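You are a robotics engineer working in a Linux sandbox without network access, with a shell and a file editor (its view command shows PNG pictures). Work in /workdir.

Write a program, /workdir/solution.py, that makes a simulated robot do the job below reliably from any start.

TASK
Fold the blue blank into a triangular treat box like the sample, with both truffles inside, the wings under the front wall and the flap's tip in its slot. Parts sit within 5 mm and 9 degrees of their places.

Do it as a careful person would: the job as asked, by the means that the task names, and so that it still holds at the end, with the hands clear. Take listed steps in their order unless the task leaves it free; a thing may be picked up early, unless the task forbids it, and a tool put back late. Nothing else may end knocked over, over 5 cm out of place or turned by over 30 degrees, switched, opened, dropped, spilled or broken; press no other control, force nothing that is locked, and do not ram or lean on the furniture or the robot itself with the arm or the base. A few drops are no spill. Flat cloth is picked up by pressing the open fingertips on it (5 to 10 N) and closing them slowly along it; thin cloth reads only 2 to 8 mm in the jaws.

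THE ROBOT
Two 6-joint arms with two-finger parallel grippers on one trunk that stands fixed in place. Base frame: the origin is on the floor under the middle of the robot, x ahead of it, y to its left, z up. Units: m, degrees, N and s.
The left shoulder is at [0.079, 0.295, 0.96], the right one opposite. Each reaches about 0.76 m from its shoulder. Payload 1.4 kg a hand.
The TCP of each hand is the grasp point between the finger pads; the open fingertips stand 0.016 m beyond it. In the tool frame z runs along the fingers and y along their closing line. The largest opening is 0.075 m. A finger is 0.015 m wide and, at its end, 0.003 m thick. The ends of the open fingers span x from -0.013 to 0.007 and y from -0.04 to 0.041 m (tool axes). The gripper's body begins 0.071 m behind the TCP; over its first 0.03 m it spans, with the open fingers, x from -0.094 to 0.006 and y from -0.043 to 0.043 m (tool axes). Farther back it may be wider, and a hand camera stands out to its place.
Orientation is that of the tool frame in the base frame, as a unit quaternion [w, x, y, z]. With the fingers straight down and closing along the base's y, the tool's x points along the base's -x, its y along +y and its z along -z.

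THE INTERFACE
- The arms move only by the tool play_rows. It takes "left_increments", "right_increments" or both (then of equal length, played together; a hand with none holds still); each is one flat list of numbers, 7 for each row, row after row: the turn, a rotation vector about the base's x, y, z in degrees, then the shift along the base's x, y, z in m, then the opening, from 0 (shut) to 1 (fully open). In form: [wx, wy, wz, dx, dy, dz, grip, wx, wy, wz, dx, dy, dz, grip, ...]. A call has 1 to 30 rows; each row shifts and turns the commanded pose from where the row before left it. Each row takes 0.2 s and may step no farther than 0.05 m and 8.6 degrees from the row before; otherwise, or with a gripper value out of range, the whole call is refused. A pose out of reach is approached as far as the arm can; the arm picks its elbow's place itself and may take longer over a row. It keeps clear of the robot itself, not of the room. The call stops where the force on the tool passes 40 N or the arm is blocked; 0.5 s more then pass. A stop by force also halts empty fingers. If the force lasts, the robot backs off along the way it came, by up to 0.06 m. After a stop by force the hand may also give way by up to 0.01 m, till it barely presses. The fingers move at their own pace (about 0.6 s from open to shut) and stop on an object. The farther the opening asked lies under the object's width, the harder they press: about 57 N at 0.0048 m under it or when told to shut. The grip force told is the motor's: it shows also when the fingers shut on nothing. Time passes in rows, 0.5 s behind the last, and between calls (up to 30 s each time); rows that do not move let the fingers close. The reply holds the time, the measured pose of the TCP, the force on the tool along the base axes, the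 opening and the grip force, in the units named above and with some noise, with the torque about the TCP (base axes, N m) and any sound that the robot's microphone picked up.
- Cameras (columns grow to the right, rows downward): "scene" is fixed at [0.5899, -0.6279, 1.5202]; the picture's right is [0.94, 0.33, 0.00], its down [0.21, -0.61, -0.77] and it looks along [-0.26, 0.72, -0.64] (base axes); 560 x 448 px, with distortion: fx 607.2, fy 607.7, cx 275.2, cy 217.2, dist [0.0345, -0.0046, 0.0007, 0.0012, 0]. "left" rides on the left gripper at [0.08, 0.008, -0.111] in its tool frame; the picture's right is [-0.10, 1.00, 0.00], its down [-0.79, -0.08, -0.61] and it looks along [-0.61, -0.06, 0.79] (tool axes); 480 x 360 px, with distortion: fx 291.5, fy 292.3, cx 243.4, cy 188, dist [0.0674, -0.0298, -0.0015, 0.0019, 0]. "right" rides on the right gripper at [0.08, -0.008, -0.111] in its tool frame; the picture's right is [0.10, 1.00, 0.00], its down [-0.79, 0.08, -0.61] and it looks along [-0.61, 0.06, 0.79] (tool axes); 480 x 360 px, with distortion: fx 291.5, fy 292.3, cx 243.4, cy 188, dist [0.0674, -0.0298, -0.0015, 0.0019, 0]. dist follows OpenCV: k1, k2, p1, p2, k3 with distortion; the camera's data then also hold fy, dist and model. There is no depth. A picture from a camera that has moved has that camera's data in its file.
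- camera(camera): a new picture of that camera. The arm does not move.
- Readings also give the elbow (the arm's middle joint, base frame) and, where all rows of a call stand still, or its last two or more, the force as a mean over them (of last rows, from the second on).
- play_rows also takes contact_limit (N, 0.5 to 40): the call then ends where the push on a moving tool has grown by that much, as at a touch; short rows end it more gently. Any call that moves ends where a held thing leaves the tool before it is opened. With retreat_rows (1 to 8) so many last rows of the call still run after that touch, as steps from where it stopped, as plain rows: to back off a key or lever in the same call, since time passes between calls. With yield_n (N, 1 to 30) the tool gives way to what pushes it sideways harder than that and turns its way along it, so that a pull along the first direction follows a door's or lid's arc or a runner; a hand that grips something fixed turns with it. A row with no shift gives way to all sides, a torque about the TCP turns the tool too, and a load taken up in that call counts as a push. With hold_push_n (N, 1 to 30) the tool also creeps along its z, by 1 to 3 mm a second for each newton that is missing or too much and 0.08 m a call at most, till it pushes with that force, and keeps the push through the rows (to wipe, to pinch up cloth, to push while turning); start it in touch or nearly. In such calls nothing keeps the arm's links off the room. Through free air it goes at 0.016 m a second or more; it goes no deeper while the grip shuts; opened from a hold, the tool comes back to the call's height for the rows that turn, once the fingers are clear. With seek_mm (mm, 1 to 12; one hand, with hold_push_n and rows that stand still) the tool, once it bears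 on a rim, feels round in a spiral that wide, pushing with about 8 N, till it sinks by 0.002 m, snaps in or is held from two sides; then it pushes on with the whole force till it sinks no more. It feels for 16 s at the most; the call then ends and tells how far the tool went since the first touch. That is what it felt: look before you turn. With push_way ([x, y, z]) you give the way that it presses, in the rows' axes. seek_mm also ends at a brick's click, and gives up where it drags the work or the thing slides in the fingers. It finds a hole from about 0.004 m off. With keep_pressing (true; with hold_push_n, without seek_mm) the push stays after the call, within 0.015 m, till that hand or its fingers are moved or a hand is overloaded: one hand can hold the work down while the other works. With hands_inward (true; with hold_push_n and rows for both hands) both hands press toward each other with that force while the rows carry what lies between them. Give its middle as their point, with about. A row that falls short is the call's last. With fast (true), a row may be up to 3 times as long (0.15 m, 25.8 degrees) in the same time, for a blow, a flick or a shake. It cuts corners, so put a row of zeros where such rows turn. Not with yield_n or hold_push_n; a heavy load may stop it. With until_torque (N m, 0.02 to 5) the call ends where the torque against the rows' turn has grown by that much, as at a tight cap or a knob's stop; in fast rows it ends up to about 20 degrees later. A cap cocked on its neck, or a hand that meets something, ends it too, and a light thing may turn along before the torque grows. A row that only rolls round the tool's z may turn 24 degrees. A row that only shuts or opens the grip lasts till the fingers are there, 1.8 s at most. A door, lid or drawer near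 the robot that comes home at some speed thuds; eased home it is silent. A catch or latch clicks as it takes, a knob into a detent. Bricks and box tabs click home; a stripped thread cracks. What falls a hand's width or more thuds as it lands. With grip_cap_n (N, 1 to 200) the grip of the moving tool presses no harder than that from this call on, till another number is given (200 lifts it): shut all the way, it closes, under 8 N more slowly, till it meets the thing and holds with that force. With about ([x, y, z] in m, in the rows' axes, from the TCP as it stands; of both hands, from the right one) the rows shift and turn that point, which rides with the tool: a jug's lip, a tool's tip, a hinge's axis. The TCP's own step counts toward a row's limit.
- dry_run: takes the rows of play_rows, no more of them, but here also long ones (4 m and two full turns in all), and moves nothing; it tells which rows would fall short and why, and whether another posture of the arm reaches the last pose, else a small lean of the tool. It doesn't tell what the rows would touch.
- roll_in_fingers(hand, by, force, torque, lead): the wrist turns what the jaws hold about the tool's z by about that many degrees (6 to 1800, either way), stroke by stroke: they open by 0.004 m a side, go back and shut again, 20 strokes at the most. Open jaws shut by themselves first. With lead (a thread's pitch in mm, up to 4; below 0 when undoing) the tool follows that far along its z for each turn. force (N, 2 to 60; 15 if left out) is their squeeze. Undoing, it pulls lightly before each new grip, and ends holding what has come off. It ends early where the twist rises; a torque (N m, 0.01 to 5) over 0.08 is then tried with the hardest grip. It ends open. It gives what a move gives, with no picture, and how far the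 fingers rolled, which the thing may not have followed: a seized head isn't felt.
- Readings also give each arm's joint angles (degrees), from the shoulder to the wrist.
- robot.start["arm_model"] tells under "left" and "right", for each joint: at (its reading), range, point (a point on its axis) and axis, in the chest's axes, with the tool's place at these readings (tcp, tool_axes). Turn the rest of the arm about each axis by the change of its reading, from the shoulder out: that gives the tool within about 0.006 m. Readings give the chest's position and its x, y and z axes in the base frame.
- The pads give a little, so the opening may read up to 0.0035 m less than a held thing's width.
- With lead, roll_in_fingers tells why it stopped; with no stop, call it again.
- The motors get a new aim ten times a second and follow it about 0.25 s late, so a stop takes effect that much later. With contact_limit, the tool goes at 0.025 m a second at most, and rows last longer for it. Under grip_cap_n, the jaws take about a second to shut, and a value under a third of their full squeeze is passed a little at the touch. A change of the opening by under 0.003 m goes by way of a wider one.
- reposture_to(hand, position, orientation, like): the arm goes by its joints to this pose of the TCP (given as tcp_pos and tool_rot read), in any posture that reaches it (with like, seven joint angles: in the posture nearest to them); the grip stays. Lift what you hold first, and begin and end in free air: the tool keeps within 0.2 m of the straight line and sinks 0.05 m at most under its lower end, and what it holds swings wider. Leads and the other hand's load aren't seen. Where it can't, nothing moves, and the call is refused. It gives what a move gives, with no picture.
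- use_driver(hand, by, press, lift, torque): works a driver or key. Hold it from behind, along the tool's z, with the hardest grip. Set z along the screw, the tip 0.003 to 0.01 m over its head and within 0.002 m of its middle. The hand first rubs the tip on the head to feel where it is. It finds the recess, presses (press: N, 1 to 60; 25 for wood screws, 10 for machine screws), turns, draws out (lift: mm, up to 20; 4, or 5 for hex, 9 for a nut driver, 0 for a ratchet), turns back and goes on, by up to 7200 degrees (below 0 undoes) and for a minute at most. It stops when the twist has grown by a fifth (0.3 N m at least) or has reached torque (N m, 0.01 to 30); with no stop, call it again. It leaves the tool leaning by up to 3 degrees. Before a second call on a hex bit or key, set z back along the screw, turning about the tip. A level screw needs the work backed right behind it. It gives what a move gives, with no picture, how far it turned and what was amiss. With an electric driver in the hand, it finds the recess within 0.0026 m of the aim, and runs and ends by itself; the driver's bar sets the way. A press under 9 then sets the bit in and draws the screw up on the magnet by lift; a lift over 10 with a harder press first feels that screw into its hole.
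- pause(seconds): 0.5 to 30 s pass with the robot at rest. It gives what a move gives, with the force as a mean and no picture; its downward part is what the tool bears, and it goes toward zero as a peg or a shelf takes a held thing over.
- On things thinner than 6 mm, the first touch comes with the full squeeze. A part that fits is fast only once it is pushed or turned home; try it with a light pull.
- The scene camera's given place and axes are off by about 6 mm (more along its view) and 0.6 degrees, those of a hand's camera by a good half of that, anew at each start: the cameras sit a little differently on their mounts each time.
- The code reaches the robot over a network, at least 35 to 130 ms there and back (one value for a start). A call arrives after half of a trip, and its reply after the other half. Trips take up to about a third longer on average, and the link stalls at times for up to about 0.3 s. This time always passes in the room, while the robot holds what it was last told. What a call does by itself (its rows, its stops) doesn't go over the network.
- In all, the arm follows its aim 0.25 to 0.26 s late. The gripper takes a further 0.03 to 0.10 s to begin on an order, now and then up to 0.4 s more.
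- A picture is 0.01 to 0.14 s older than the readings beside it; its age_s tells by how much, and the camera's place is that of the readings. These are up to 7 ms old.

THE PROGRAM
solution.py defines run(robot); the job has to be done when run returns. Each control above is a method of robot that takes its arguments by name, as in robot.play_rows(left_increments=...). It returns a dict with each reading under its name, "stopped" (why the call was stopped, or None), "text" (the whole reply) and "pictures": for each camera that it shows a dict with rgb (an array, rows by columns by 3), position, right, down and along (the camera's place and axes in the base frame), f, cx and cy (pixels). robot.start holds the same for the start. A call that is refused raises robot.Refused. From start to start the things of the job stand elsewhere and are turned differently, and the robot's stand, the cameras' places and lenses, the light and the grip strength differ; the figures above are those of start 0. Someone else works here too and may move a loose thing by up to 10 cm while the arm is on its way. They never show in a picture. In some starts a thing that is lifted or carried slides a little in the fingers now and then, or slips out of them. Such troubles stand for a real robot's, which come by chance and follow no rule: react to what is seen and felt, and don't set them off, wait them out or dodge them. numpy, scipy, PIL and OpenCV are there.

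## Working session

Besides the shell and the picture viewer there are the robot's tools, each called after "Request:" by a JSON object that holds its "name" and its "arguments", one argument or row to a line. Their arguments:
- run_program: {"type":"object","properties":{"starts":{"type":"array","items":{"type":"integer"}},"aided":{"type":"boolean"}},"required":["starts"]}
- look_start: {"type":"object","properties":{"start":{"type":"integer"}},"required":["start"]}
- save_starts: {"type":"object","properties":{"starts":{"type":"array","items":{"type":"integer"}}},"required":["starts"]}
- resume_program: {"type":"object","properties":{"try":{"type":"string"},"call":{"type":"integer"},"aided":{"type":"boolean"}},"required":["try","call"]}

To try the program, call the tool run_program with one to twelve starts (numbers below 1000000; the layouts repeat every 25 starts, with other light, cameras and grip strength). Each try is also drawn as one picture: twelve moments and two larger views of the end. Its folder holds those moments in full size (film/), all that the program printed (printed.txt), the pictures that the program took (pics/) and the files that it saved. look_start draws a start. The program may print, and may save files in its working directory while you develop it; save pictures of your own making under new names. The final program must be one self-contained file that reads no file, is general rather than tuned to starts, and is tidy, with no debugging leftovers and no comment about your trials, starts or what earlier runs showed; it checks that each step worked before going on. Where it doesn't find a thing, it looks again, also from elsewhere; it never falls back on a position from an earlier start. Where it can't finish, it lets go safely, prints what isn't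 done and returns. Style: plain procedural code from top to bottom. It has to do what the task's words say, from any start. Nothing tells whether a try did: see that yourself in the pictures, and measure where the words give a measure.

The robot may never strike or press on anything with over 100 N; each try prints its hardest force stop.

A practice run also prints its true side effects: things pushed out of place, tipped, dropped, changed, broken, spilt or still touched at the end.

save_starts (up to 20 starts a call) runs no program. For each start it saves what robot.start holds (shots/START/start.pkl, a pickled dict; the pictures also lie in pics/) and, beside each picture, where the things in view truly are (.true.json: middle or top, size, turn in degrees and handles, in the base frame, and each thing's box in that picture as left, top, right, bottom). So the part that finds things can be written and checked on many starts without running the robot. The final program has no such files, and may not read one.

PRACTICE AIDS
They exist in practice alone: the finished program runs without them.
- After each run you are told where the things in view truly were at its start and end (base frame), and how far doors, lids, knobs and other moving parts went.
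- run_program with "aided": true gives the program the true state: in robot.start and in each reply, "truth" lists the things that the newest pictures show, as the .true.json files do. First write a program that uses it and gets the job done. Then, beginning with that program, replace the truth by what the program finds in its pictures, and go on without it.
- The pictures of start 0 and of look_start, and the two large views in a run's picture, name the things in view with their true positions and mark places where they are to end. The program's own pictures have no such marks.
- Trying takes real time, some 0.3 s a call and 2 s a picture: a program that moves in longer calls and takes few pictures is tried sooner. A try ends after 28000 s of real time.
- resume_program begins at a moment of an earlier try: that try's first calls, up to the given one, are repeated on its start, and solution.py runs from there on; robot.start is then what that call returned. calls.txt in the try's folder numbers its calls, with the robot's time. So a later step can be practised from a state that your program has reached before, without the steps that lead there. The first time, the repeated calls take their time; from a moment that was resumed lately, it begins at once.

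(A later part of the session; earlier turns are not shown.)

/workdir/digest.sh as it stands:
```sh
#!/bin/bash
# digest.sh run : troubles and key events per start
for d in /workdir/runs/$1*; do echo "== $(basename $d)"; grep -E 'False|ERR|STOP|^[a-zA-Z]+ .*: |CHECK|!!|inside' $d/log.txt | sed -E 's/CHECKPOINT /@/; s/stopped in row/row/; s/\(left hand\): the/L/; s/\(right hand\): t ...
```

Request:
{"name": "run_program", "arguments": {
  "starts": [5,6,7,8,9,10],
  "aided": true
}}

```text
start 5: the program ran to its end; ended at 903 s after 560 calls; force stops 1, the hardest at 40 N; side effects: none; picture: runs/073_start5/film.png
truly, at the start (base frame, m): blue box blank middle [0.482, 0.144, 0.751], turned 26.0 degrees; gold truffle middle [0.488, -0.099, 0.764], turned -72.0 degrees; gold truffle middle [0.505, -0.145, 0.764], turned 37.0 degrees; blue box blank left end middle [0.42, 0.114, 0.751], turned to 0.0 degrees (shut 90.0, open 0.0); blue box blank left wing middle [0.42, 0.084, 0.751], turned to 0.0 degrees (shut 90.0, open 0.0); blue box blank flap middle [0.427, 0.255, 0.751], turned to 0.0 degrees (shut 120.0, open 0.0); blue box blank back middle [0.451, 0.208, 0.751], turned to 0.0 degrees (shut 120.0, open 0.0); blue box blank tip middle [0.414, 0.283, 0.751], turned to 0.0 degrees (shut 90.0, open 0.0); ruler middle [0.47, -0.53, 0.751], turned -10.0 degrees; blue box blank front middle [0.513, 0.082, 0.751], turned to 0.0 degrees (shut 120.0, open 0.0); blue box blank right end middle [0.544, 0.175, 0.751], turned to 0.0 degrees (shut 90.0, open 0.0); blue box blank right wing middle [0.568, 0.157, 0.751], turned to 0.0 degrees (shut 90.0, open 0.0); truffle dish middle [0.497, -0.127, 0.754], turned -72.0 degrees; finished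 sample box middle [0.533, 0.46, 0.782], turned -71.0 degrees
truly, at the end (base frame, m): blue box blank middle [0.48, 0.129, 0.751], turned -10.0 degrees; gold truffle middle [0.482, 0.129, 0.761], turned 77.0 degrees; gold truffle middle [0.463, 0.162, 0.762], turned 20.0 degrees; blue box blank tip middle [0.498, 0.232, 0.844], turned to 95.1 degrees (shut 90.0, open 0.0); blue box blank flap middle [0.496, 0.217, 0.821], turned to -5.6 degrees (shut 120.0, open 0.0); ruler middle [0.47, -0.53, 0.751], turned -10.0 degrees; blue box blank back middle [0.49, 0.185, 0.78], turned to 53.2 degrees (shut 120.0, open 0.0); blue box blank left end middle [0.429, 0.139, 0.77], turned to 84.8 degrees (shut 90.0, open 0.0); blue box blank left wing middle [0.435, 0.118, 0.78], turned to 80.4 degrees (shut 90.0, open 0.0); blue box blank right end middle [0.528, 0.12, 0.77], turned to 92.1 degrees (shut 90.0, open 0.0); blue box blank right wing middle [0.514, 0.103, 0.779], turned to 76.7 degrees (shut 90.0, open 0.0); kitchen scale tare button middle [0.654, -0.565, 0.769], slid to -0.0 (shut 0.0, open 0.002); blue box blank front middle [0.468, 0.066, 0.768], turned to 30.3 degrees (shut 120.0, open 0.0); truffle dish middle [0.497, -0.127, 0.754], turned -72.0 degrees; kitchen scale middle [0.74, -0.51, 0.759], turned -90.0 degrees
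truly, parts that move: blue box blank left end turns from 90 (shut) to 0 (open) degrees: 0 at the start, 0 to 166.5 on the way, 84.8 at the end; blue box blank left wing turns from 90 (shut) to 0 (open) degrees: 0 at the start, -4.8 to 155.5 on the way, 80.4 at the end; blue box blank flap turns from 120 (shut) to 0 (open) degrees: 0 at the start, -18.4 to 2.9 on the way, -5.6 at the end; blue box blank back turns from 120 (shut) to 0 (open) degrees: 0 at the start, 0 to 107.7 on the way, 53.2 at the end; blue box blank tip turns from 90 (shut) to 0 (open) degrees: 0 at the start, 0 to 172 on the way, 95.1 at the end; blue box blank front turns from 120 (shut) to 0 (open) degrees: 0 at the start, 0 to 63.4 on the way, 30.3 at the end; blue box blank right end turns from 90 (shut) to 0 (open) degrees: 0 at the start, -0.1 to 166.2 on the way, 92.1 at the end; blue box blank right wing turns from 90 (shut) to 0 (open) degrees: 0 at the start, -3.5 to 143.6 on the way, 76.7 at the end
The box is not finished; stopped while putting the truffles in: it did not work in 8 tries.

start 6: the program ran to its end; ended at 933 s after 587 calls; force stops 1, the hardest at 40 N; side effects: none; picture: runs/073_start6/film.png
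truly, at the start (base frame, m): blue box blank middle [0.539, 0.097, 0.751], turned -16.0 degrees; gold truffle middle [0.489, -0.094, 0.764], turned -87.0 degrees; gold truffle middle [0.492, -0.152, 0.764], turned -87.0 degrees; blue box blank left wing middle [0.452, 0.094, 0.751], turned to 0.0 degrees (shut 90.0, open 0.0); blue box blank left end middle [0.472, 0.116, 0.751], turned to 0.0 degrees (shut 90.0, open 0.0); truffle dish middle [0.49, -0.123, 0.754], turned -87.0 degrees; blue box blank back middle [0.558, 0.166, 0.751], turned to 0.0 degrees (shut 120.0, open 0.0); blue box blank flap middle [0.572, 0.217, 0.751], turned to 0.0 degrees (shut 120.0, open 0.0); blue box blank front middle [0.52, 0.031, 0.751], turned to 0.0 degrees (shut 120.0, open 0.0); blue box blank tip middle [0.58, 0.247, 0.751], turned to 0.0 degrees (shut 90.0, open 0.0); blue box blank right end middle [0.606, 0.079, 0.751], turned to 0.0 degrees (shut 90.0, open 0.0); blue box blank right wing middle [0.611, 0.05, 0.751], turned to 0.0 degrees (shut 90.0, open 0.0); finished sample box middle [0.562, 0.46, 0.782], turned -88.0 degrees; ruler middle [0.47, -0.53, 0.751], turned -10.0 degrees; base of the mint box middle [0.723, 0.143, 0.774], turned to -0.0 degrees (shut 0.0, open 19.0); front of the mint box middle [0.746, 0.121, 0.78], turned to -0.0 degrees (shut 0.0, open 19.0)
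truly, at the end (base frame, m): blue box blank middle [0.493, 0.079, 0.751], turned -22.0 degrees; gold truffle middle [0.506, 0.066, 0.761], turned 32.0 degrees; gold truffle middle [0.482, 0.083, 0.761], turned -106.0 degrees; ruler middle [0.47, -0.53, 0.751], turned -10.0 degrees; finished sample box middle [0.562, 0.46, 0.782], turned -88.0 degrees; blue box blank tip middle [0.532, 0.175, 0.844], turned to 96.6 degrees (shut 90.0, open 0.0); blue box blank flap middle [0.527, 0.163, 0.821], turned to -1.3 degrees (shut 120.0, open 0.0); kitchen scale tare button middle [0.654, -0.565, 0.769], slid to -0.0 (shut 0.0, open 0.002); blue box blank back middle [0.514, 0.132, 0.779], turned to 52.1 degrees (shut 120.0, open 0.0); truffle dish middle [0.49, -0.123, 0.754], turned -87.0 degrees; blue box blank left end middle [0.448, 0.098, 0.77], turned to 93.5 degrees (shut 90.0, open 0.0); blue box blank left wing middle [0.45, 0.076, 0.779], turned to 74.6 degrees (shut 90.0, open 0.0); kitchen scale middle [0.74, -0.51, 0.759], turned -90.0 degrees; blue box blank right end middle [0.539, 0.061, 0.77], turned to 91.8 degrees (shut 90.0, open 0.0); blue box blank right wing middle [0.522, 0.048, 0.778], turned to 84.0 degrees (shut 90.0, open 0.0); strip of glue dots on the roll middle [0.752, -0.29, 0.763], turned to -0.0 degrees (shut 45.0, open -60.0)
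truly, parts that move: blue box blank left wing turns from 90 (shut) to 0 (open) degrees: 0 at the start, -6.7 to 140.7 on the way, 74.6 at the end; blue box blank left end turns from 90 (shut) to 0 (open) degrees: 0 at the start, 0 to 167 on the way, 93.5 at the end; blue box blank back turns from 120 (shut) to 0 (open) degrees: 0 at the start, -0.1 to 105.2 on the way, 52.1 at the end; blue box blank flap turns from 120 (shut) to 0 (open) degrees: 0 at the start, -11.9 to 2.2 on the way, -1.3 at the end; blue box blank front turns from 120 (shut) to 0 (open) degrees: 0 at the start, 0 to 43.6 on the way, 18.8 at the end; blue box blank tip turns from 90 (shut) to 0 (open) degrees: 0 at the start, 0 to 172 on the way, 96.6 at the end; blue box blank right end turns from 90 (shut) to 0 (open) degrees: 0 at the start, 0 to 167 on the way, 91.8 at the end; blue box blank right wing turns from 90 (shut) to 0 (open) degrees: 0 at the start, -6.8 to 156.8 on the way, 84 at the end
The box is not finished; stopped while shutting the box: it did not work in 1 tries.

start 7: the program ran to its end; ended at 1077 s after 655 calls; force stops 1, the hardest at 40 N; side effects: none; picture: runs/073_start7/film.png
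truly, at the start (base frame, m): blue box blank middle [0.49, 0.087, 0.751], turned 3.0 degrees; gold truffle middle [0.416, -0.135, 0.764], turned 67.0 degrees; gold truffle middle [0.408, -0.181, 0.764], turned -84.0 degrees; blue box blank left end middle [0.421, 0.084, 0.751], turned to 0.0 degrees (shut 90.0, open 0.0); blue box blank left wing middle [0.409, 0.057, 0.751], turned to 0.0 degrees (shut 90.0, open 0.0); blue box blank back middle [0.487, 0.158, 0.751], turned to 0.0 degrees (shut 120.0, open 0.0); truffle dish middle [0.405, -0.152, 0.754], turned -84.0 degrees; blue box blank flap middle [0.485, 0.211, 0.751], turned to 0.0 degrees (shut 120.0, open 0.0); blue box blank tip middle [0.483, 0.243, 0.751], turned to 0.0 degrees (shut 90.0, open 0.0); blue box blank front middle [0.494, 0.018, 0.751], turned to 0.0 degrees (shut 120.0, open 0.0); blue box blank right end middle [0.56, 0.091, 0.751], turned to 0.0 degrees (shut 90.0, open 0.0); blue box blank right wing middle [0.574, 0.065, 0.751], turned to 0.0 degrees (shut 90.0, open 0.0); finished sample box middle [0.511, 0.417, 0.782], turned -90.0 degrees; base of the mint box middle [0.673, 0.093, 0.774], turned to -0.0 degrees (shut 0.0, open 19.0); right side of the mint box middle [0.677, 0.058, 0.766], turned to 0.0 degrees (shut 0.0, open 19.0); front of the mint box middle [0.696, 0.071, 0.78], turned to -0.0 degrees (shut 0.0, open 19.0)
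truly, at the end (base frame, m): blue box blank middle [0.44, 0.051, 0.751], turned -27.0 degrees; gold truffle middle [0.416, -0.135, 0.764], turned 67.0 degrees; gold truffle middle [0.408, -0.181, 0.764], turned -84.0 degrees; ruler middle [0.42, -0.58, 0.751], turned -10.0 degrees; truffle dish middle [0.405, -0.152, 0.754], turned -84.0 degrees; blue box blank tip middle [0.503, 0.175, 0.801], turned to 90.4 degrees (shut 90.0, open 0.0); blue box blank flap middle [0.493, 0.155, 0.784], turned to 6.7 degrees (shut 120.0, open 0.0); long blue card offcut middle [0.611, 0.371, 0.75], its own corners [[0.585, 0.423, 0.75], [0.61, 0.332, 0.75], [0.636, 0.356, 0.75], [0.636, 0.356, 0.75]], 100% lying open; kitchen scale tare button middle [0.604, -0.615, 0.769], slid to -0.0 (shut 0.0, open 0.002); blue box blank back middle [0.471, 0.112, 0.764], turned to 20.9 degrees (shut 120.0, open 0.0); blue box blank left end middle [0.396, 0.073, 0.77], turned to 93.3 degrees (shut 90.0, open 0.0); blue box blank left wing middle [0.398, 0.052, 0.778], turned to 85.5 degrees (shut 90.0, open 0.0); strip of glue dots on the roll middle [0.702, -0.34, 0.763], turned to -0.0 degrees (shut 45.0, open -60.0); kitchen scale middle [0.69, -0.56, 0.759], turned -90.0 degrees; blue box blank right end middle [0.484, 0.028, 0.77], turned to 90.9 degrees (shut 90.0, open 0.0); floral paper triangle middle [0.708, 0.341, 0.75], its own corners [[0.671, 0.355, 0.75], [0.709, 0.301, 0.75], [0.709, 0.301, 0.75], [0.745, 0.367, 0.75]], 100% lying open
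truly, parts that move: blue box blank left end turns from 90 (shut) to 0 (open) degrees: 0 at the start, 0 to 166.8 on the way, 93.3 at the end; blue box blank left wing turns from 90 (shut) to 0 (open) degrees: 0 at the start, -5.6 to 161 on the way, 85.5 at the end; blue box blank back turns from 120 (shut) to 0 (open) degrees: 0 at the start, 0 to 50.9 on the way, 20.9 at the end; blue box blank flap turns from 120 (shut) to 0 (open) degrees: 0 at the start, 0 to 26.5 on the way, 6.7 at the end; blue box blank tip turns from 90 (shut) to 0 (open) degrees: 0 at the start, 0 to 172 on the way, 90.4 at the end; blue box blank front turns from 120 (shut) to 0 (open) degrees: 0 at the start, 0 to 61.5 on the way, 28.2 at the end; blue box blank right end turns from 90 (shut) to 0 (open) degrees: 0 at the start, -0.1 to 163 on the way, 90.9 at the end; blue box blank right wing turns from 90 (shut) to 0 (open) degrees: 0 at the start, -0.7 to 108.8 on the way, 57 at the end
The box is not finished; stopped while folding the back: the arm was short of its aim.

start 8: the program ran to its end; ended at 766 s after 508 calls; force stops 0; side effects: none; picture: runs/073_start8/film.png
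truly, at the start (base frame, m): blue box blank middle [0.545, 0.135, 0.751], turned 24.0 degrees; gold truffle middle [0.463, -0.103, 0.764], turned -109.0 degrees; gold truffle middle [0.444, -0.158, 0.764], turned -109.0 degrees; ruler middle [0.47, -0.53, 0.751], turned -10.0 degrees; blue box blank left end middle [0.482, 0.108, 0.751], turned to 0.0 degrees (shut 90.0, open 0.0); blue box blank left wing middle [0.48, 0.078, 0.751], turned to 0.0 degrees (shut 90.0, open 0.0); blue box blank flap middle [0.495, 0.249, 0.751], turned to 0.0 degrees (shut 120.0, open 0.0); blue box blank back middle [0.517, 0.2, 0.751], turned to 0.0 degrees (shut 120.0, open 0.0); blue box blank front middle [0.573, 0.072, 0.751], turned to 0.0 degrees (shut 120.0, open 0.0); blue box blank right end middle [0.609, 0.163, 0.751], turned to 0.0 degrees (shut 90.0, open 0.0); finished sample box middle [0.493, 0.429, 0.782], turned -57.0 degrees; truffle dish middle [0.454, -0.13, 0.754], turned -109.0 degrees; blue box blank right wing middle [0.631, 0.144, 0.751], turned to 0.0 degrees (shut 90.0, open 0.0); kitchen scale tare button middle [0.654, -0.565, 0.769], slid to -0.0 (shut 0.0, open 0.002)
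truly, at the end (base frame, m): finished sample box middle [0.493, 0.429, 0.782], turned -57.0 degrees; ruler middle [0.47, -0.53, 0.751], turned -10.0 degrees; blue box blank left end middle [0.464, 0.163, 0.77], turned to 91.8 degrees (shut 90.0, open 0.0); blue box blank back middle [0.515, 0.155, 0.782], turned to 120.4 degrees (shut 120.0, open 0.0); blue box blank flap middle [0.503, 0.131, 0.799], turned to 117.7 degrees (shut 120.0, open 0.0); blue box blank front middle [0.499, 0.124, 0.78], turned to 119.3 degrees (shut 120.0, open 0.0); long blue card offcut middle [0.661, 0.421, 0.75], its own corners [[0.635, 0.473, 0.75], [0.66, 0.382, 0.75], [0.686, 0.406, 0.75], [0.686, 0.406, 0.75]], 100% lying open; truffle dish middle [0.454, -0.13, 0.754], turned -109.0 degrees; blue box blank right end middle [0.552, 0.119, 0.77], turned to 92.4 degrees (shut 90.0, open 0.0); kitchen scale tare button middle [0.654, -0.565, 0.769], slid to -0.0 (shut 0.0, open 0.002); floral paper triangle middle [0.758, 0.391, 0.75], its own corners [[0.721, 0.405, 0.75], [0.759, 0.351, 0.75], [0.759, 0.351, 0.75], [0.795, 0.417, 0.75]], 100% lying open
truly, parts that move: blue box blank left end turns from 90 (shut) to 0 (open) degrees: 0 at the start, 0 to 166.4 on the way, 91.8 at the end; blue box blank left wing turns from 90 (shut) to 0 (open) degrees: 0 at the start, -4.1 to 155.3 on the way, 87.7 at the end; blue box blank flap turns from 120 (shut) to 0 (open) degrees: 0 at the start, -11.5 to 117.7 on the way, 117.7 at the end; blue box blank back turns from 120 (shut) to 0 (open) degrees: 0 at the start, 0 to 120.6 on the way, 120.4 at the end; blue box blank front turns from 120 (shut) to 0 (open) degrees: 0 at the start, 0 to 119.3 on the way, 119.3 at the end; blue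 box blank right end turns from 90 (shut) to 0 (open) degrees: 0 at the start, 0 to 167.5 on the way, 92.4 at the end; blue box blank right wing turns from 90 (shut) to 0 (open) degrees: 0 at the start, -9.2 to 131.6 on the way, 87.4 at the end; kitchen scale tare button slides from 0 (shut) to 2 (open) mm: -0 at the start, -0 to -0 on the way, -0 at the end
The box is shut with both truffles inside.

start 9: the program ran to its end; ended at 926 s after 555 calls; force stops 1, the hardest at 40 N; side effects: none; picture: runs/073_start9/film.png
truly, at the start (base frame, m): blue box blank middle [0.522, 0.007, 0.751], turned 32.0 degrees; gold truffle middle [0.514, -0.209, 0.764], turned -79.0 degrees; gold truffle middle [0.53, -0.276, 0.764], turned -43.0 degrees; finished sample box middle [0.545, 0.324, 0.782], turned -102.0 degrees; ruler middle [0.52, -0.63, 0.751], turned -10.0 degrees; blue box blank tip middle [0.44, 0.139, 0.751], turned to 0.0 degrees (shut 90.0, open 0.0); blue box blank flap middle [0.457, 0.113, 0.751], turned to 0.0 degrees (shut 120.0, open 0.0); truffle dish middle [0.52, -0.238, 0.754], turned -79.0 degrees
truly, at the end (base frame, m): blue box blank middle [0.461, 0.005, 0.751], turned -29.0 degrees; gold truffle middle [0.47, -0.011, 0.761], turned 59.0 degrees; gold truffle middle [0.448, 0.002, 0.761], turned -66.0 degrees; truffle dish middle [0.518, -0.231, 0.754], turned -80.0 degrees; ruler middle [0.52, -0.63, 0.751], turned -10.0 degrees; blue box blank tip middle [0.51, 0.092, 0.846], turned to 96.2 degrees (shut 90.0, open 0.0); blue box blank flap middle [0.504, 0.081, 0.822], turned to -1.0 degrees (shut 120.0, open 0.0); blue box blank front middle [0.428, -0.054, 0.761], turned to 17.6 degrees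 (shut 120.0, open 0.0); blue box blank back middle [0.489, 0.054, 0.78], turned to 53.8 degrees (shut 120.0, open 0.0); blue box blank right wing middle [0.486, -0.032, 0.779], turned to 71.9 degrees (shut 90.0, open 0.0); blue box blank left end middle [0.418, 0.029, 0.77], turned to 91.1 degrees (shut 90.0, open 0.0); blue box blank left wing middle [0.416, 0.006, 0.779], turned to 69.3 degrees (shut 90.0, open 0.0); blue box blank right end middle [0.505, -0.02, 0.77], turned to 90.4 degrees (shut 90.0, open 0.0)
truly, parts that move: blue box blank tip turns from 90 (shut) to 0 (open) degrees: 0 at the start, 0 to 172 on the way, 96.2 at the end; blue box blank flap turns from 120 (shut) to 0 (open) degrees: 0 at the start, -13.1 to 2.2 on the way, -1 at the end; blue box blank left wing turns from 90 (shut) to 0 (open) degrees: 0 at the start, -3.2 to 157.9 on the way, 69.3 at the end; blue box blank left end turns from 90 (shut) to 0 (open) degrees: 0 at the start, 0 to 166.1 on the way, 91.1 at the end; blue box blank back turns from 120 (shut) to 0 (open) degrees: 0 at the start, 0 to 106.5 on the way, 53.8 at the end; blue box blank right end turns from 90 (shut) to 0 (open) degrees: 0 at the start, 0 to 166.8 on the way, 90.4 at the end; blue box blank front turns from 120 (shut) to 0 (open) degrees: 0 at the start, 0 to 42 on the way, 17.6 at the end; blue box blank right wing turns from 90 (shut) to 0 (open) degrees: 0 at the start, -5.8 to 136.4 on the way, 71.9 at the end
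The box is not finished; stopped while shutting the box: it did not work in 1 tries.

start 10: the program ran to its end; ended at 814 s after 537 calls; force stops 0; side effects: none; picture: runs/073_start10/film.png
truly, at the start (base frame, m): blue box blank middle [0.473, 0.157, 0.751], turned 18.0 degrees; gold truffle middle [0.514, -0.052, 0.764], turned -90.0 degrees; gold truffle middle [0.505, -0.096, 0.764], turned 93.0 degrees; blue box blank left end middle [0.407, 0.136, 0.751], turned to 0.0 degrees (shut 90.0, open 0.0); blue box blank back middle [0.451, 0.225, 0.751], turned to 0.0 degrees (shut 120.0, open 0.0); blue box blank flap middle [0.434, 0.275, 0.751], turned to 0.0 degrees (shut 120.0, open 0.0); blue box blank left wing middle [0.403, 0.106, 0.751], turned to 0.0 degrees (shut 90.0, open 0.0); blue box blank tip middle [0.424, 0.305, 0.751], turned to 0.0 degrees (shut 90.0, open 0.0); blue box blank front middle [0.495, 0.091, 0.751], turned to 0.0 degrees (shut 120.0, open 0.0); blue box blank right end middle [0.539, 0.179, 0.751], turned to 0.0 degrees (shut 90.0, open 0.0); ruler middle [0.47, -0.48, 0.751], turned -10.0 degrees; blue box blank right wing middle [0.559, 0.158, 0.751], turned to 0.0 degrees (shut 90.0, open 0.0); truffle dish middle [0.513, -0.081, 0.754], turned -90.0 degrees; finished sample box middle [0.57, 0.494, 0.782], turned -118.0 degrees; base of the mint box middle [0.723, 0.193, 0.774], turned to -0.0 degrees (shut 0.0, open 19.0); front of the mint box middle [0.746, 0.171, 0.78], turned to -0.0 degrees (shut 0.0, open 19.0)
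truly, at the end (base frame, m): ruler middle [0.47, -0.48, 0.751], turned -10.0 degrees; finished sample box middle [0.57, 0.494, 0.782], turned -118.0 degrees; blue box blank left end middle [0.448, 0.171, 0.77], turned to 90.6 degrees (shut 90.0, open 0.0); blue box blank back middle [0.5, 0.164, 0.782], turned to 120.5 degrees (shut 120.0, open 0.0); blue box blank flap middle [0.488, 0.14, 0.798], turned to 120.7 degrees (shut 120.0, open 0.0); blue box blank front middle [0.485, 0.133, 0.78], turned to 120.4 degrees (shut 120.0, open 0.0); kitchen scale tare button middle [0.654, -0.515, 0.769], slid to -0.0 (shut 0.0, open 0.002); blue box blank right end middle [0.537, 0.127, 0.77], turned to 91.3 degrees (shut 90.0, open 0.0); truffle dish middle [0.513, -0.081, 0.754], turned -90.0 degrees; kitchen scale middle [0.74, -0.46, 0.759], turned -90.0 degrees
truly, parts that move: blue box blank left end turns from 90 (shut) to 0 (open) degrees: 0 at the start, 0 to 166.4 on the way, 90.6 at the end; blue box blank back turns from 120 (shut) to 0 (open) degrees: 0 at the start, 0 to 120.5 on the way, 120.5 at the end; blue box blank flap turns from 120 (shut) to 0 (open) degrees: 0 at the start, -23.4 to 120.7 on the way, 120.7 at the end; blue box blank left wing turns from 90 (shut) to 0 (open) degrees: 0 at the start, -4.7 to 123.5 on the way, 89.4 at the end; blue box blank tip turns from 90 (shut) to 0 (open) degrees: 0 at the start, 0 to 172 on the way, 92.4 at the end; blue box blank front turns from 120 (shut) to 0 (open) degrees: 0 at the start, 0 to 120.4 on the way, 120.4 at the end; blue box blank right end turns from 90 (shut) to 0 (open) degrees: 0 at the start, 0 to 166.7 on the way, 91.3 at the end; blue box blank right wing turns from 90 (shut) to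 0 (open) degrees: 0 at the start, -5.1 to 155.3 on the way, 89.1 at the end
The box is shut with both truffles inside.
```

```bash
cd /workdir; ./digest.sh 073 200 | head -150; wc -l p2/*.py
```

```text
== 073_start10
@found 9 
 STOP 48 row 3 L held thing left the tool 0.0528 0.1 @ends 158 @wings 220 @raised 251 @tip 344 @front 361 
Ll 406 True 178/183 b2.5 [480 136 -27] T 478 143 -26 back=52 flap=-9 tip=92 ERR flap+7 @back 406 
 STOP 426 row 4 R held thing left the tool; the comma 0.0749 0.1 
putting the truffles in: row 4 R held thing left the tool  
 inside [([-14.9, 12.3, 11. ])] 0 
 inside [([ 7.2, -0.5, 11. ]), ([-15.7, 4.4, 11. ])] 0 @filled 495 
 !! 525 heard: click 
Ll 535 True 63/70 b2.0 [491 141 -28] T 492 149 -26 ERR front-23 flap+16 
The box is shut with both truffles inside. 
== 073_start5
@found 9 
 STOP 128 row 12 L force on the tool passed its limit 0.0367 0.0 
folding the ends: row 12 L force on the tool passed its limit at 40 N (the readings are from after the stop)  
folding the ends: the fingers did not get around the left end 
Ll 190 True 128/130 b1.4 [478 182 69] T 491 177 69 ERR back+6 
Ll 202 True 106/108 b1.2 [477 179 69] T 490 177 69 Rend=92 Rwing=-1 ERR back+5 @ends 202 
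Ll 204 True 95/107 b2.2 [477 179 69] T 490 177 69 ERR back+5 
Ll 215 True 128/130 b2.1 [472 154 122] T 484 149 121 ERR flap-5 
Ll 247 True 84/85 b2.0 [471 148 15] T 486 144 15 ERR flap-4 @wings 259 @raised 291 @tip 330 @front 347 
Lr 350 False [470 147 -19] T 486 143 -18  @back 381 
 STOP 401 row 5 R held thing left the tool; the comma 0.0745 0.0 
putting the truffles in: row 5 R held thing left the tool  
 inside [([ 2.5, -1.8, 11. ])] 0 
 !! 466 right hand out of reach, approached as far as the arm can: row 1 (row 1: the arm can't take that pose from this posture; short by 0.0 m and 3.0 degrees) 
putting the truffles in: short of its aim 
putting the truffles in: no truffle is to be seen 
putting the truffles in: no truffle is to be seen 
putting the truffles in: no truffle is to be seen 
putting the truffles in: no truffle is to be seen 
putting the truffles in: no truffle is to be seen 
The box is not finished; stopped while putting the truffles in: it did not work in 8 tries. 
== 073_start6
@found 9 
 STOP 92 row 2 L held thing left the tool 0.0521 0.5 @ends 215 @wings 279 
Ll 311 True 176/176 b1.8 [472 93 -25] T 485 92 -23 ERR Lend+13 
Ll 341 True 193/193 b1.9 [466 85 -24] T 480 82 -22 back=22 Lend=94 ERR Lend-14 @raised 341 
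Ll 343 True 101/101 b3.3 [465 83 -24] T 480 82 -22 ERR Lend-15 
Ll 349 True 104/104 b1.8 [465 83 -24] T 480 82 -22 ERR Lend-15 
Ll 364 True 79/82 b2.9 [463 82 -24] T 480 77 -23 tip=68 ERR Lend-14 
Ll 365 True 95/95 b1.1 [463 83 -24] T 480 77 -23 ERR Lend-14 
Ll 367 True 102/103 b1.5 [462 84 -24] T 480 77 -23 ERR Lend-14 
Ll 379 True 79/81 b1.6 [461 84 -24] T 478 79 -23 tip=97 ERR Lend-14 
Ll 380 True 75/76 b1.3 [461 84 -25] T 478 79 -23 ERR Lend-14 
Ll 382 True 63/66 b1.5 [461 84 -25] T 478 79 -23 ERR Lend-14 
Ll 388 True 45/47 b1.2 [461 84 -25] T 478 79 -23 ERR Lend-14 
Ll 400 True 66/69 b1.4 [456 84 -25] T 473 81 -22 back=18 ERR Lend-14 
Ll 401 True 78/80 b1.7 [456 85 -25] T 473 81 -22 ERR Lend-14 @tip 401 
Ll 403 True 114/115 b3.0 [457 83 -24] T 473 81 -22 ERR Lend-14 
Ll 414 True 181/181 b2.4 [463 83 -24] T 477 80 -23 ERR Lend-16 @front 463 
Lr 466 False [477 80 -25] T 491 78 -22  @back 497 
 inside [([-10.6, -1.8, 11. ])] 0 
 inside [([16.8, -8.3, 11. ]), ([-10.2, -1.9, 11. ])] 0 @filled 562 
 STOP 578 row 3 R force on the tool passed its limit 0.0 39.9 
shutting the box: row 3 R force on the tool passed its limit at 40 N (the readings are from after the stop)  
The box is not finished; stopped while shutting the box: it did not work in 1 tries. 
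== 073_start7
@found 9 
 STOP 119 row 7 L arm was blocked (hand on something o 0.0491 0.1 
folding the ends: row 7 L arm was blocked (hand on something outside)  
Ll 124 True 167/168 b1.7 [524 74 47] T 512 76 48 ERR back+4 
 STOP 141 row 7 L force on the tool passed its limit a 0.064 0.1 
folding the ends: row 7 L force on the tool passed its limit at 40 N (the readings are from after the stop)  
 STOP 208 row 7 L arm was blocked (hand on something o 0.0499 0.0 
folding the ends: row 7 L arm was blocked (hand on something outside)  
Ll 335 False 44/106 b9.0 [519 67 50] T 500 70 33 Rend=79 ERR Rend+11 
Ll 337 True 128/134 b2.7 [514 56 30] T 500 70 33 ERR Rend-5 @ends 394 
Ll 425 True 135/136 b2.4 [488 89 109] T 476 94 110 front=1 Rend=92 Rwing=57 ERR Rwing+18 
Ll 427 True 74/80 b1.8 [487 89 109] T 476 94 110 ERR Rwing+13 
Ll 453 False 54/149 b7.8 x2 [490 89 7] T 491 79 -24 back=1 Lwing=86 ERR Lend+9 
Ll 455 True 199/201 b2.4 [501 76 -24] T 491 79 -24 ERR Lend+9 @wings 455 
raising the back: the fingers missed the left end 
Ll 467 True 148/155 b2.3 x2 [496 78 -25] T 484 81 -24 ERR Lend+9 
Ll 480 True 200/202 b2.0 [477 85 -25] T 466 91 -25 Lend=94 ERR Lend-19 
Ll 482 True 116/116 b2.0 [477 85 -25] T 466 91 -25 ERR Lend-19 
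raising the back: the fingers missed the left end @raised 511 @tip 596 @front 629 
Ll 649 False 0/65 b10.1 x2 [459 87 -25] T 473 90 -25  
 !! 650 left hand out of reach, approached as far as the arm can: row 8 (row 8: the arm would meet the other arm; short by 0.02 m and 6.0 degrees) 
folding the back: short of its aim 
 !! 651 right hand out of reach, approached as far as the arm can: row 1 (row 1: the arm would meet the other arm; short by 0.03 m and 4.0 degrees) 
The box is not finished; stopped while folding the back: short of its aim. 
== 073_start8
@found 9 
 STOP 59 row 3 L held thing left the tool 0.0495 0.0 @ends 162 @wings 225 @raised 255 @tip 318 
raising the front: the fingers missed the left end @front 360 @back 392 
 inside [([18.4, -2. , 11. ])] 0 
 inside [([20.5, -1.6, 11. ]), ([-6.1, 10.7, 11. ])] 0 @filled 462 
 !! 496 heard: click 
Ll 506 True 49/60 b1.8 x2 [496 155 -25] T 508 141 -27 ERR front-21 
The box is shut with both truffles inside. 
== 073_start9
@found 9 
 STOP 180 row 7 L arm was blocked 0.0524 4.3 
folding the ends: row 7 L arm was blocked  @ends 283 @wings 342 @raised 373 
Ll 396 True 79/85 b2.9 [456 2 -26] T 463 -1 -25 tip=67 ERR tip-10 @tip 412 
Ll 429 True 136/136 b1.9 [453 2 -31] T 459 2 -29 front=18 Lend=91 ERR Lwing+14 @front 429 
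Lr 432 True 134/137 b32.5 [449 -3 -32] T 459 2 -29 ERR Lwing+14 
Lr 434 True 135/141 b1.6 [451 -2 -31] T 459 2 -29 ERR Lwing+14 
Lr 436 True 120/121 b1.6 [451 -2 -31] T 459 2 -29 ERR Lwing+13 
Lr 438 True 112/112 b3.9 [451 -1 -31] T 459 2 -29 ERR Lwing+13 
Ll 447 True 90/92 b2.3 [451 -1 -30] T 460 3 -29 ERR Lwing+13 
Ll 461 True 211/211 b2.5 [453 2 -30] T 461 4 -29 back=54 flap=-1 tip=96 ERR Lwing+13 @back 461 
 STOP 477 row 5 R held thing left the tool; the comma 0.075 0.3 
putting the truffles in: row 5 R held thing left the tool  
Lr 482 True 150/150 b3.6 [454 1 -31] T 461 4 -29 ERR Lwing+13 
Lr 501 True 131/143 b1.4 [456 0 -30] T 461 4 -29 ERR Lwing+14 
Lr 514 True 149/149 b1.3 [456 0 -30] T 461 4 -29 ERR Lwing+11 
 inside [([11.9, -8.7, 11. ])] 0 
Lr 533 True 157/166 b1.0 [456 0 -30] T 461 4 -29 ERR Lwing+11 
Lr 544 True 142/144 b0.7 [456 0 -30] T 461 5 -29 ERR Lwing+10 
 inside [([-8.6, -9.1, 11. ]), ([14.4, -9.8, 11. ])] 0 @filled 544 
Lr 547 True 109/120 b2.1 [456 -1 -30] T 461 5 -29 ERR Lwing+10 
 STOP 548 row 9 R force on the tool passed its limit 0.075 0.0 
shutting the box: row 9 R force on the tool passed its limit at 40 N (the readings are from after the stop)  
Ll 553 True 194/196 b3.9 [453 2 -30] T 461 5 -29 ERR Lwing+11 
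The box is not finished; stopped while shutting the box: it did not work in 1 tries. 
  175 p2/a_geom.py
  186 p2/b_vis.py
  389 p2/c_ctl.py
  145 p2/d_fill.py
  372 p2/d_fold.py
  125 p2/d_shut.py
  209 p2/e_job.py
   79 p2/z_dev.py
 1680 total
```

```bash
cd /workdir; cat p2/e_job.py; cat p2/d_shut.py
```

```text
# ---------------------------------------------------------------- the job


def draw_back():
    """Take both hands off the blank; the right one keeps a truffle that it holds."""
    for hand in HANDS:
        arm = state[hand]
        arm['aim'] = arm['q']
        if tip_pose(hand)[2, 3] < TABLE + free_height() - 10:
            move(hand, tip_pose(hand), opening=0 if hand == 'right' and holds_truffle() else min(FULL_OPENING, arm['width'] + 10))
            back_off(hand, 50)


def insist(what, missing, step, tries=4, allowed=0, hand='left'):
    """Repeat a step until the pictures show nothing missing; toward the last try a little is allowed."""
    state['to do'] = what
    for attempt in range(tries + 1):
        if missing() <= allowed * attempt / tries:
            return
        if attempt == tries:
            raise Trouble('it did not work in %d tries' % tries)
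        try:
            step()
            state['slack'] = 1
        except Trouble as trouble:
            print('%s: %s' % (what, trouble))
            state['slack'] = 0.4
            draw_back()
            park('right' if hand == 'left' else 'left')
            may_have_moved(30, 15)
            state['doubt'].update({name: max(6, state['doubt'].get(name, 0)) for name in FOLDS if name != 'tip'})
            survey(hand, 0 if hand == 'right' and holds_truffle() else FULL_OPENING)


def get_bearings(hand):
    """Look at the blank from several sides, which tells how far this arm's readings are off."""
    survey(hand)
    for lean in (22, -22) if hand == 'left' else (15, -12):
        travel(hand, view_of(hand, blank()['base'][:3, 3], free_height() - 20, lean))
        look(hand)


def find_blank():
    state['to do'] = 'looking for the blank'
    grip('left', 0, still=5)
    state['left']['empty squeeze'] = state['left']['squeeze']
    park('right')
    for attempt in range(3):
        picture = state['robot'].camera(camera='scene')['pictures']['scene']
        state['estimate'][PLACE] = flat_candidates(picture, camera_pose(picture))[0][1]
        try:
            get_bearings('left')
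        except Trouble:
            park('left')
            continue
        x, y, _ = state['estimate'][PLACE]
        shoulder = state['left']['point'][0]
        state['home'] = np.array([min(x, 495, shoulder[0] + np.sqrt(max(0, 495 ** 2 - (y - shoulder[1]) ** 2))), y])
        return
    raise Trouble('it is not to be seen')


def work_place(turn):
    """The blank's first place, its ridge this far turned from the left arm's direction."""
    return np.array([*state['home'], heading('left', state['home'])[0] + turn])


def closing_place():
    """Near the blank's first place, with the front toward the right hand and the back toward the left."""
    x, y = state['home']
    return np.array([min(x, 480), y - np.clip(y - 150, 0, 30), -26])


def askew(place):
    return wrap(place[2] - heading('left', place)[0])


def bring_to(place, distance=25, turn=10):
    for carries in range(4):
        now, slack = state['estimate'][PLACE], state['slack'] + 0.25 * carries
        if np.linalg.norm(now[:2] - place[:2]) < distance * slack and abs(wrap(now[2] - place[2])) < turn * slack:
            return
        carry(place)
        survey()


def present_ends():
    """Turn the blank until the creases of its ends point along the left arm."""
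    def cost(place):
        drift = place[:2] - state['home']
        return (max(0, abs(askew(place) - 82) - 5) + max(0, np.linalg.norm(drift) - 20) / 2
                + max(0, -drift[0] - 10) + max(0, heading('left', place)[1] - 520) / 2)
    highest = max(map(angle_of, ENDS))
    for pushes in range(8):
        if cost(state['estimate'][PLACE]) < (12 if highest < 12 else 25) * state['slack'] ** 2 + 4 * pushes:
            return
        if highest > 60:
            return bring_to(work_place(82))
        push_flat(cost)


def work_on_ends():
    """Fold the lower end one stage further."""
    present_ends()
    name = min(ENDS, key=lambda end: angle_of(end) - 3 * (end == ENDS[0]) + 100 * (angle_of(end) > 89))
    if angle_of(name) < 12:
        lift(name, 0)
    elif angle_of(name) < 55:
        fold(name, (142, 130))
    else:
        scoop(name, 0, 170)
    survey()


def work_on_wing(name, turn):
    bring_to(work_place(turn))
    fold_wing(name)
    survey()


def work_on_wall(name):
    bring_to(closing_place())
    raise_wall(name)
    survey()


def work_on_tip():
    """Bend the tip up, crease it flat, and ease it back if it then rests too far over."""
    bring_to(closing_place(), 35, 15)
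    if angle_of('tip') < 25:
        turn_tip(130, 90, 6)
        inspect_tip(65)
    elif angle_of('tip') < 90:
        scoop('tip', 0, 178)
        inspect_tip(95)
    else:
        square = slope_of('back', 'flap') + 89
        turn_tip(square, square, crease('tip')[2, 3] - TABLE)
        inspect_tip(90)


def straighten_ends():
    carry(closing_place(), [min(ENDS, key=angle_of)])
    survey()


def work_on_back():
    bring_to(closing_place(), 20, 8)
    park('left')
    if not state['right']['seen']:
        get_bearings('right')
    sweep_back()
    park('right')
    survey()


def shut_box():
    bring_to(closing_place(), 30, 12)
    park('left')
    shut_flap(shut_walls())
    park('right')
    survey()


def fold_box():
    find_blank()
    checkpoint('found')
    insist('folding the ends', lambda: 89 - min(map(angle_of, ENDS)), work_on_ends, 36, 5)
    checkpoint('ends')
    fold_on()


def fold_on():
    for name, turn in (('right wing', 143), ('left wing', 35)):
        insist('folding the ' + name, lambda: 62 - angle_of(name), lambda: work_on_wing(name, turn), 6)
    checkpoint('wings')
    insist('raising the back', lambda: 14 - angle_of('back'), lambda: work_on_wall('back'), 6)
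    checkpoint('raised')
    insist('bending the tip', lambda: abs(angle_of('tip') - 90) - 4.5, work_on_tip, 10, 4)
    checkpoint('tip')
    insist('raising the front', lambda: 20 - angle_of('front'), lambda: work_on_wall('front'), 6)
    insist('setting the ends upright', lambda: 87 - min(map(angle_of, ENDS)), straighten_ends, 4, 4)
    checkpoint('front')
    insist('folding the back', lambda: 42 - angle_of('back'), work_on_back, 6)
    checkpoint('back')
    park('left')
    insist('putting the truffles in', lambda: 2 - len(state['inside']), fill, 8, hand='right')
    checkpoint('filled')
    insist('shutting the box', lambda: max(110 - angle_of('back'), 105 - angle_of('flap')), shut_box, 1)


def put_truffle_back():
    travel('right', shift(z=40) @ state['taken from'], 0)
    move('right', state['taken from'], step=10)
    grip('right', TRUFFLE + 10)
    back_off('right', 40)


def main():
    try:
        fold_box()
        print('The box is shut with both truffles inside.')
    except (Trouble, state['robot'].Refused) as trouble:
        print('The box is not finished; stopped while %s: %s.' % (state['to do'], trouble))
    for step in (draw_back, lambda: park('left'), lambda: holds_truffle() and put_truffle_back(), lambda: park('right')):
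        try:
            step()
        except (Trouble, state['robot'].Refused) as trouble:
            print('While clearing the hands: %s.' % trouble)


# ---------------------------------------------------------------- closing the box, with both hands
# The right hand's two fingertips push the front, the left hand pushes the back against them.

RIDGE = 72.2  # from the back's crease
PROP = 36  # where the left hand's lower finger bears on the back
BRACE = 2.5  # N with which the hands hold the walls shut


def polar(length, angle):
    return length * np.array([cos(angle), sin(angle)])


def at_front(angle, beyond=0, tilt=42):
    """The right hand's pose whose two open fingers hold the front at this angle."""
    x, z = polar(68, angle) - polar(min(27, 68 * sin(angle) - 5), max(126 - tilt, angle)) + polar(CARD / 2, angle - 90)
    return crease('front') @ shift(x - beyond, 0, z) @ turn_z(180) @ turn_y(-tilt) @ DOWN @ shift(x=7)


def at_back(angle, height, lean, tilt, beyond=0, bend=0, opening=0):
    """The left hand's pose, leaning outward, whose lower finger holds the back at this angle, height from its crease."""
    face = max(107 - lean, angle + bend)
    end = polar(RIDGE, angle) + polar(LENGTH['flap'], angle + bend)
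    x, z = end - polar(RIDGE + LENGTH['flap'] - height, face) + polar(CARD / 2 + 3 * max(0, sin(180 - lean - face)), face - 90)
    x, z = (x, z) - polar(opening / 2, -lean)
    return fingers(crease('back'), x - beyond, 0, z, -lean, tilt, outward(crease('back')))


def sweep_back(deepest=111):
    """The right hand pins the base while the left bends the raised back over with its shut fingers."""
    def pin():
        return blank()['base'] @ shift(0, -18, 0.5) @ turn_z(90) @ turn_y(-39) @ DOWN

    def under(angle, tilts, beyond=0):
        height, lean, tilt = (np.interp(angle, (24, 64), ends) for ends in ((104, 62), (34, 60), tilts))
        return at_back(angle, height, lean, tilt, beyond)

    def before():
        return under(angle_of('back'), tilts, -12)
    rest = rest_angle(deepest)
    tilts = choose('left', lambda t: [under(20, t, -12), under(rest - 8, t, -25), under(64, t), under(deepest, t)],
                   [(first, last) for first in TILTS for last in TILTS if last >= first], 'the back')
    aim('right', lambda: shift(z=90) @ pin() @ shift(z=-40), 30)
    move('right', pin() @ shift(z=-50), pin() @ shift(z=-8), opening=0, step=12)
    settle('right', 1.5)
    move('right', pin(), press=9)
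    st('pinned', 'right', cam='right')
    aim('left', lambda: shift(z=45) @ before(), 30)
    move('left', shift(z=25) @ before(), before(), opening=0, step=10)
    settle('left', 1.5)
    st('before', cam='left', name='back')
    move('left', *[under(a, tilts) for a in np.linspace(angle_of('back'), deepest, 16)], still=3)
    st('swept', cam='left', name='back')
    move('left', *[under(a, tilts) for a in np.linspace(deepest, rest - 8, 10)], under(rest - 8, tilts, -25), still=0)
    move('left', eased('left', shift(z=50) @ tip_pose('left', 'aim')), still=0)
    expect('back', rest, 6)
    move('right', pin() @ shift(z=-10), pin() @ shift(z=-70))
    may_have_moved(8, 4)


def flap_sweep(first, last):
    """Lean and opening with which the left hand's upper finger holds the flap at angles from first to last."""
    keys = []
    for angle in np.linspace(first, last, 25):
        x, z = polar(RIDGE - PROP, 120) + polar(22, 120 + angle) + polar(CARD / 2, 30 + angle) - polar(CARD / 2, 30)
        keys.append((angle, np.degrees(np.arctan2(z, -x)), np.hypot(x, z)))
    return np.array(keys)


def shut_walls():
    """Both hands push the walls up by their top edges, which cannot lift the blank, and then shut them from lower down."""
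    def left(tilt):
        return at_back(angle_of('back'), 96, 8, tilt, -10)

    def right(tilt):
        return at_front(angle_of('front'), -8, tilt)
    tilt = choose('left', lambda t: [shift(z=45) @ left(t), left(t), at_back(100, PROP, 60, t), at_back(120, PROP, 25, t, opening=32)], TILTS, 'the back')
    slant = choose('right', lambda t: [right(t), at_front(120, 3, t)], (42, 45), 'the front')
    aim('right', lambda: shift(z=105) @ right(slant), FULL_OPENING)
    move('right', shift(z=40) @ right(slant), right(slant))
    aim('left', lambda: shift(z=45) @ left(tilt), 30)
    move('left', shift(z=30) @ left(tilt), left(tilt), opening=0, step=10)
    settle('left', 1.5)
    move('right', right(slant))
    settle('right', 1.5)
    st('before', cam='left', name='back')
    # the front's angle, the back's, where the left hand bears on it, that hand's lean, how far the flap gives, the push
    keys = np.array([(angle_of('front'), angle_of('back'), 96, 8, 0, 0), (38, 86, 96, 12, 6, 0), (50, 95, 70, 50, 0, 0.4),
                     (72, 102, 45, 60, 0, 0.9), (100, 110, PROP, 60, 0, 1.5), (120, 120, PROP, 60, 0, BRACE)])
    across = blank()['base'][:3, 1]
    for first, last in zip(keys, keys[1:]):
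        rows = {hand: [] for hand in HANDS}
        for front, *back, bend, push in np.linspace(first, last, 7)[1:]:
            rows['right'] += plan('right', [at_front(front, 0, slant)], push=push * across, step=30, turn=8)
            rows['left'] += plan('left', [at_back(*back, tilt, bend=bend)], push=-push * across, step=30, turn=8)
        play(rows, still=0)
        st('pushed L %s %s R %s' % (where('left', 'back'), (inv(crease('back')) @ tip_pose('left', 'aim'))[:3, 3], (inv(crease('front')) @ tip_pose('right', 'aim'))[:3, 3]), 'right', cam='right', name='front')
    for name, angle in (('front', 120), ('back', 120), ('left wing', 90), ('right wing', 90)):
        expect(name, angle, 3)
    return tilt


def shut_flap(tilt):
    """The left hand opens along the back, turns its upper finger over the ridge and shuts till the tip clicks."""
    def turn_to(leans, widths, still, push=BRACE):
        poses = [at_back(120, PROP, lean, tilt, opening=width) for lean, width in zip(leans, widths)]
        move('left', *poses, opening=widths, push=-push * blank()['base'][:3, 1], still=still, cap=8)
    keys = flap_sweep(0, 120)
    turn_to([63] * 7 + [60, 55, 50, 45], np.minimum(np.arange(1, 12) / 7, 1) * keys[0, 2], 2)
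    st('spread', cam='right', name='back')
    widths = np.arange(keys[0, 2], 33, -JAW_STEP)[1:]
    state['sounds'] = ''
    turn_to(np.interp(widths, keys[::-1, 2], keys[::-1, 1]), widths, 3)
    st('flap', cam='right', name='back')
    for width in np.arange(widths[-1], 16, -JAW_STEP)[1:]:
        regardless(lambda: 'click' in state['sounds'] or turn_to([18], [width], 3, BRACE / 2))
        st('home', cam='right', name='back')
    expect('flap', 118 if 'click' in state['sounds'] else 60, 10)
    state['doubt'].update(front=10, back=10)
    may_have_moved(15, 8)
    regardless(lambda: play({'left': plan('left', [at_back(120, PROP, 25, tilt, opening=50)], 50),
                             'right': plan('right', [tip_pose('right', 'aim')])}))
    back_off('left', 60)
    back_off('right', 40)
```

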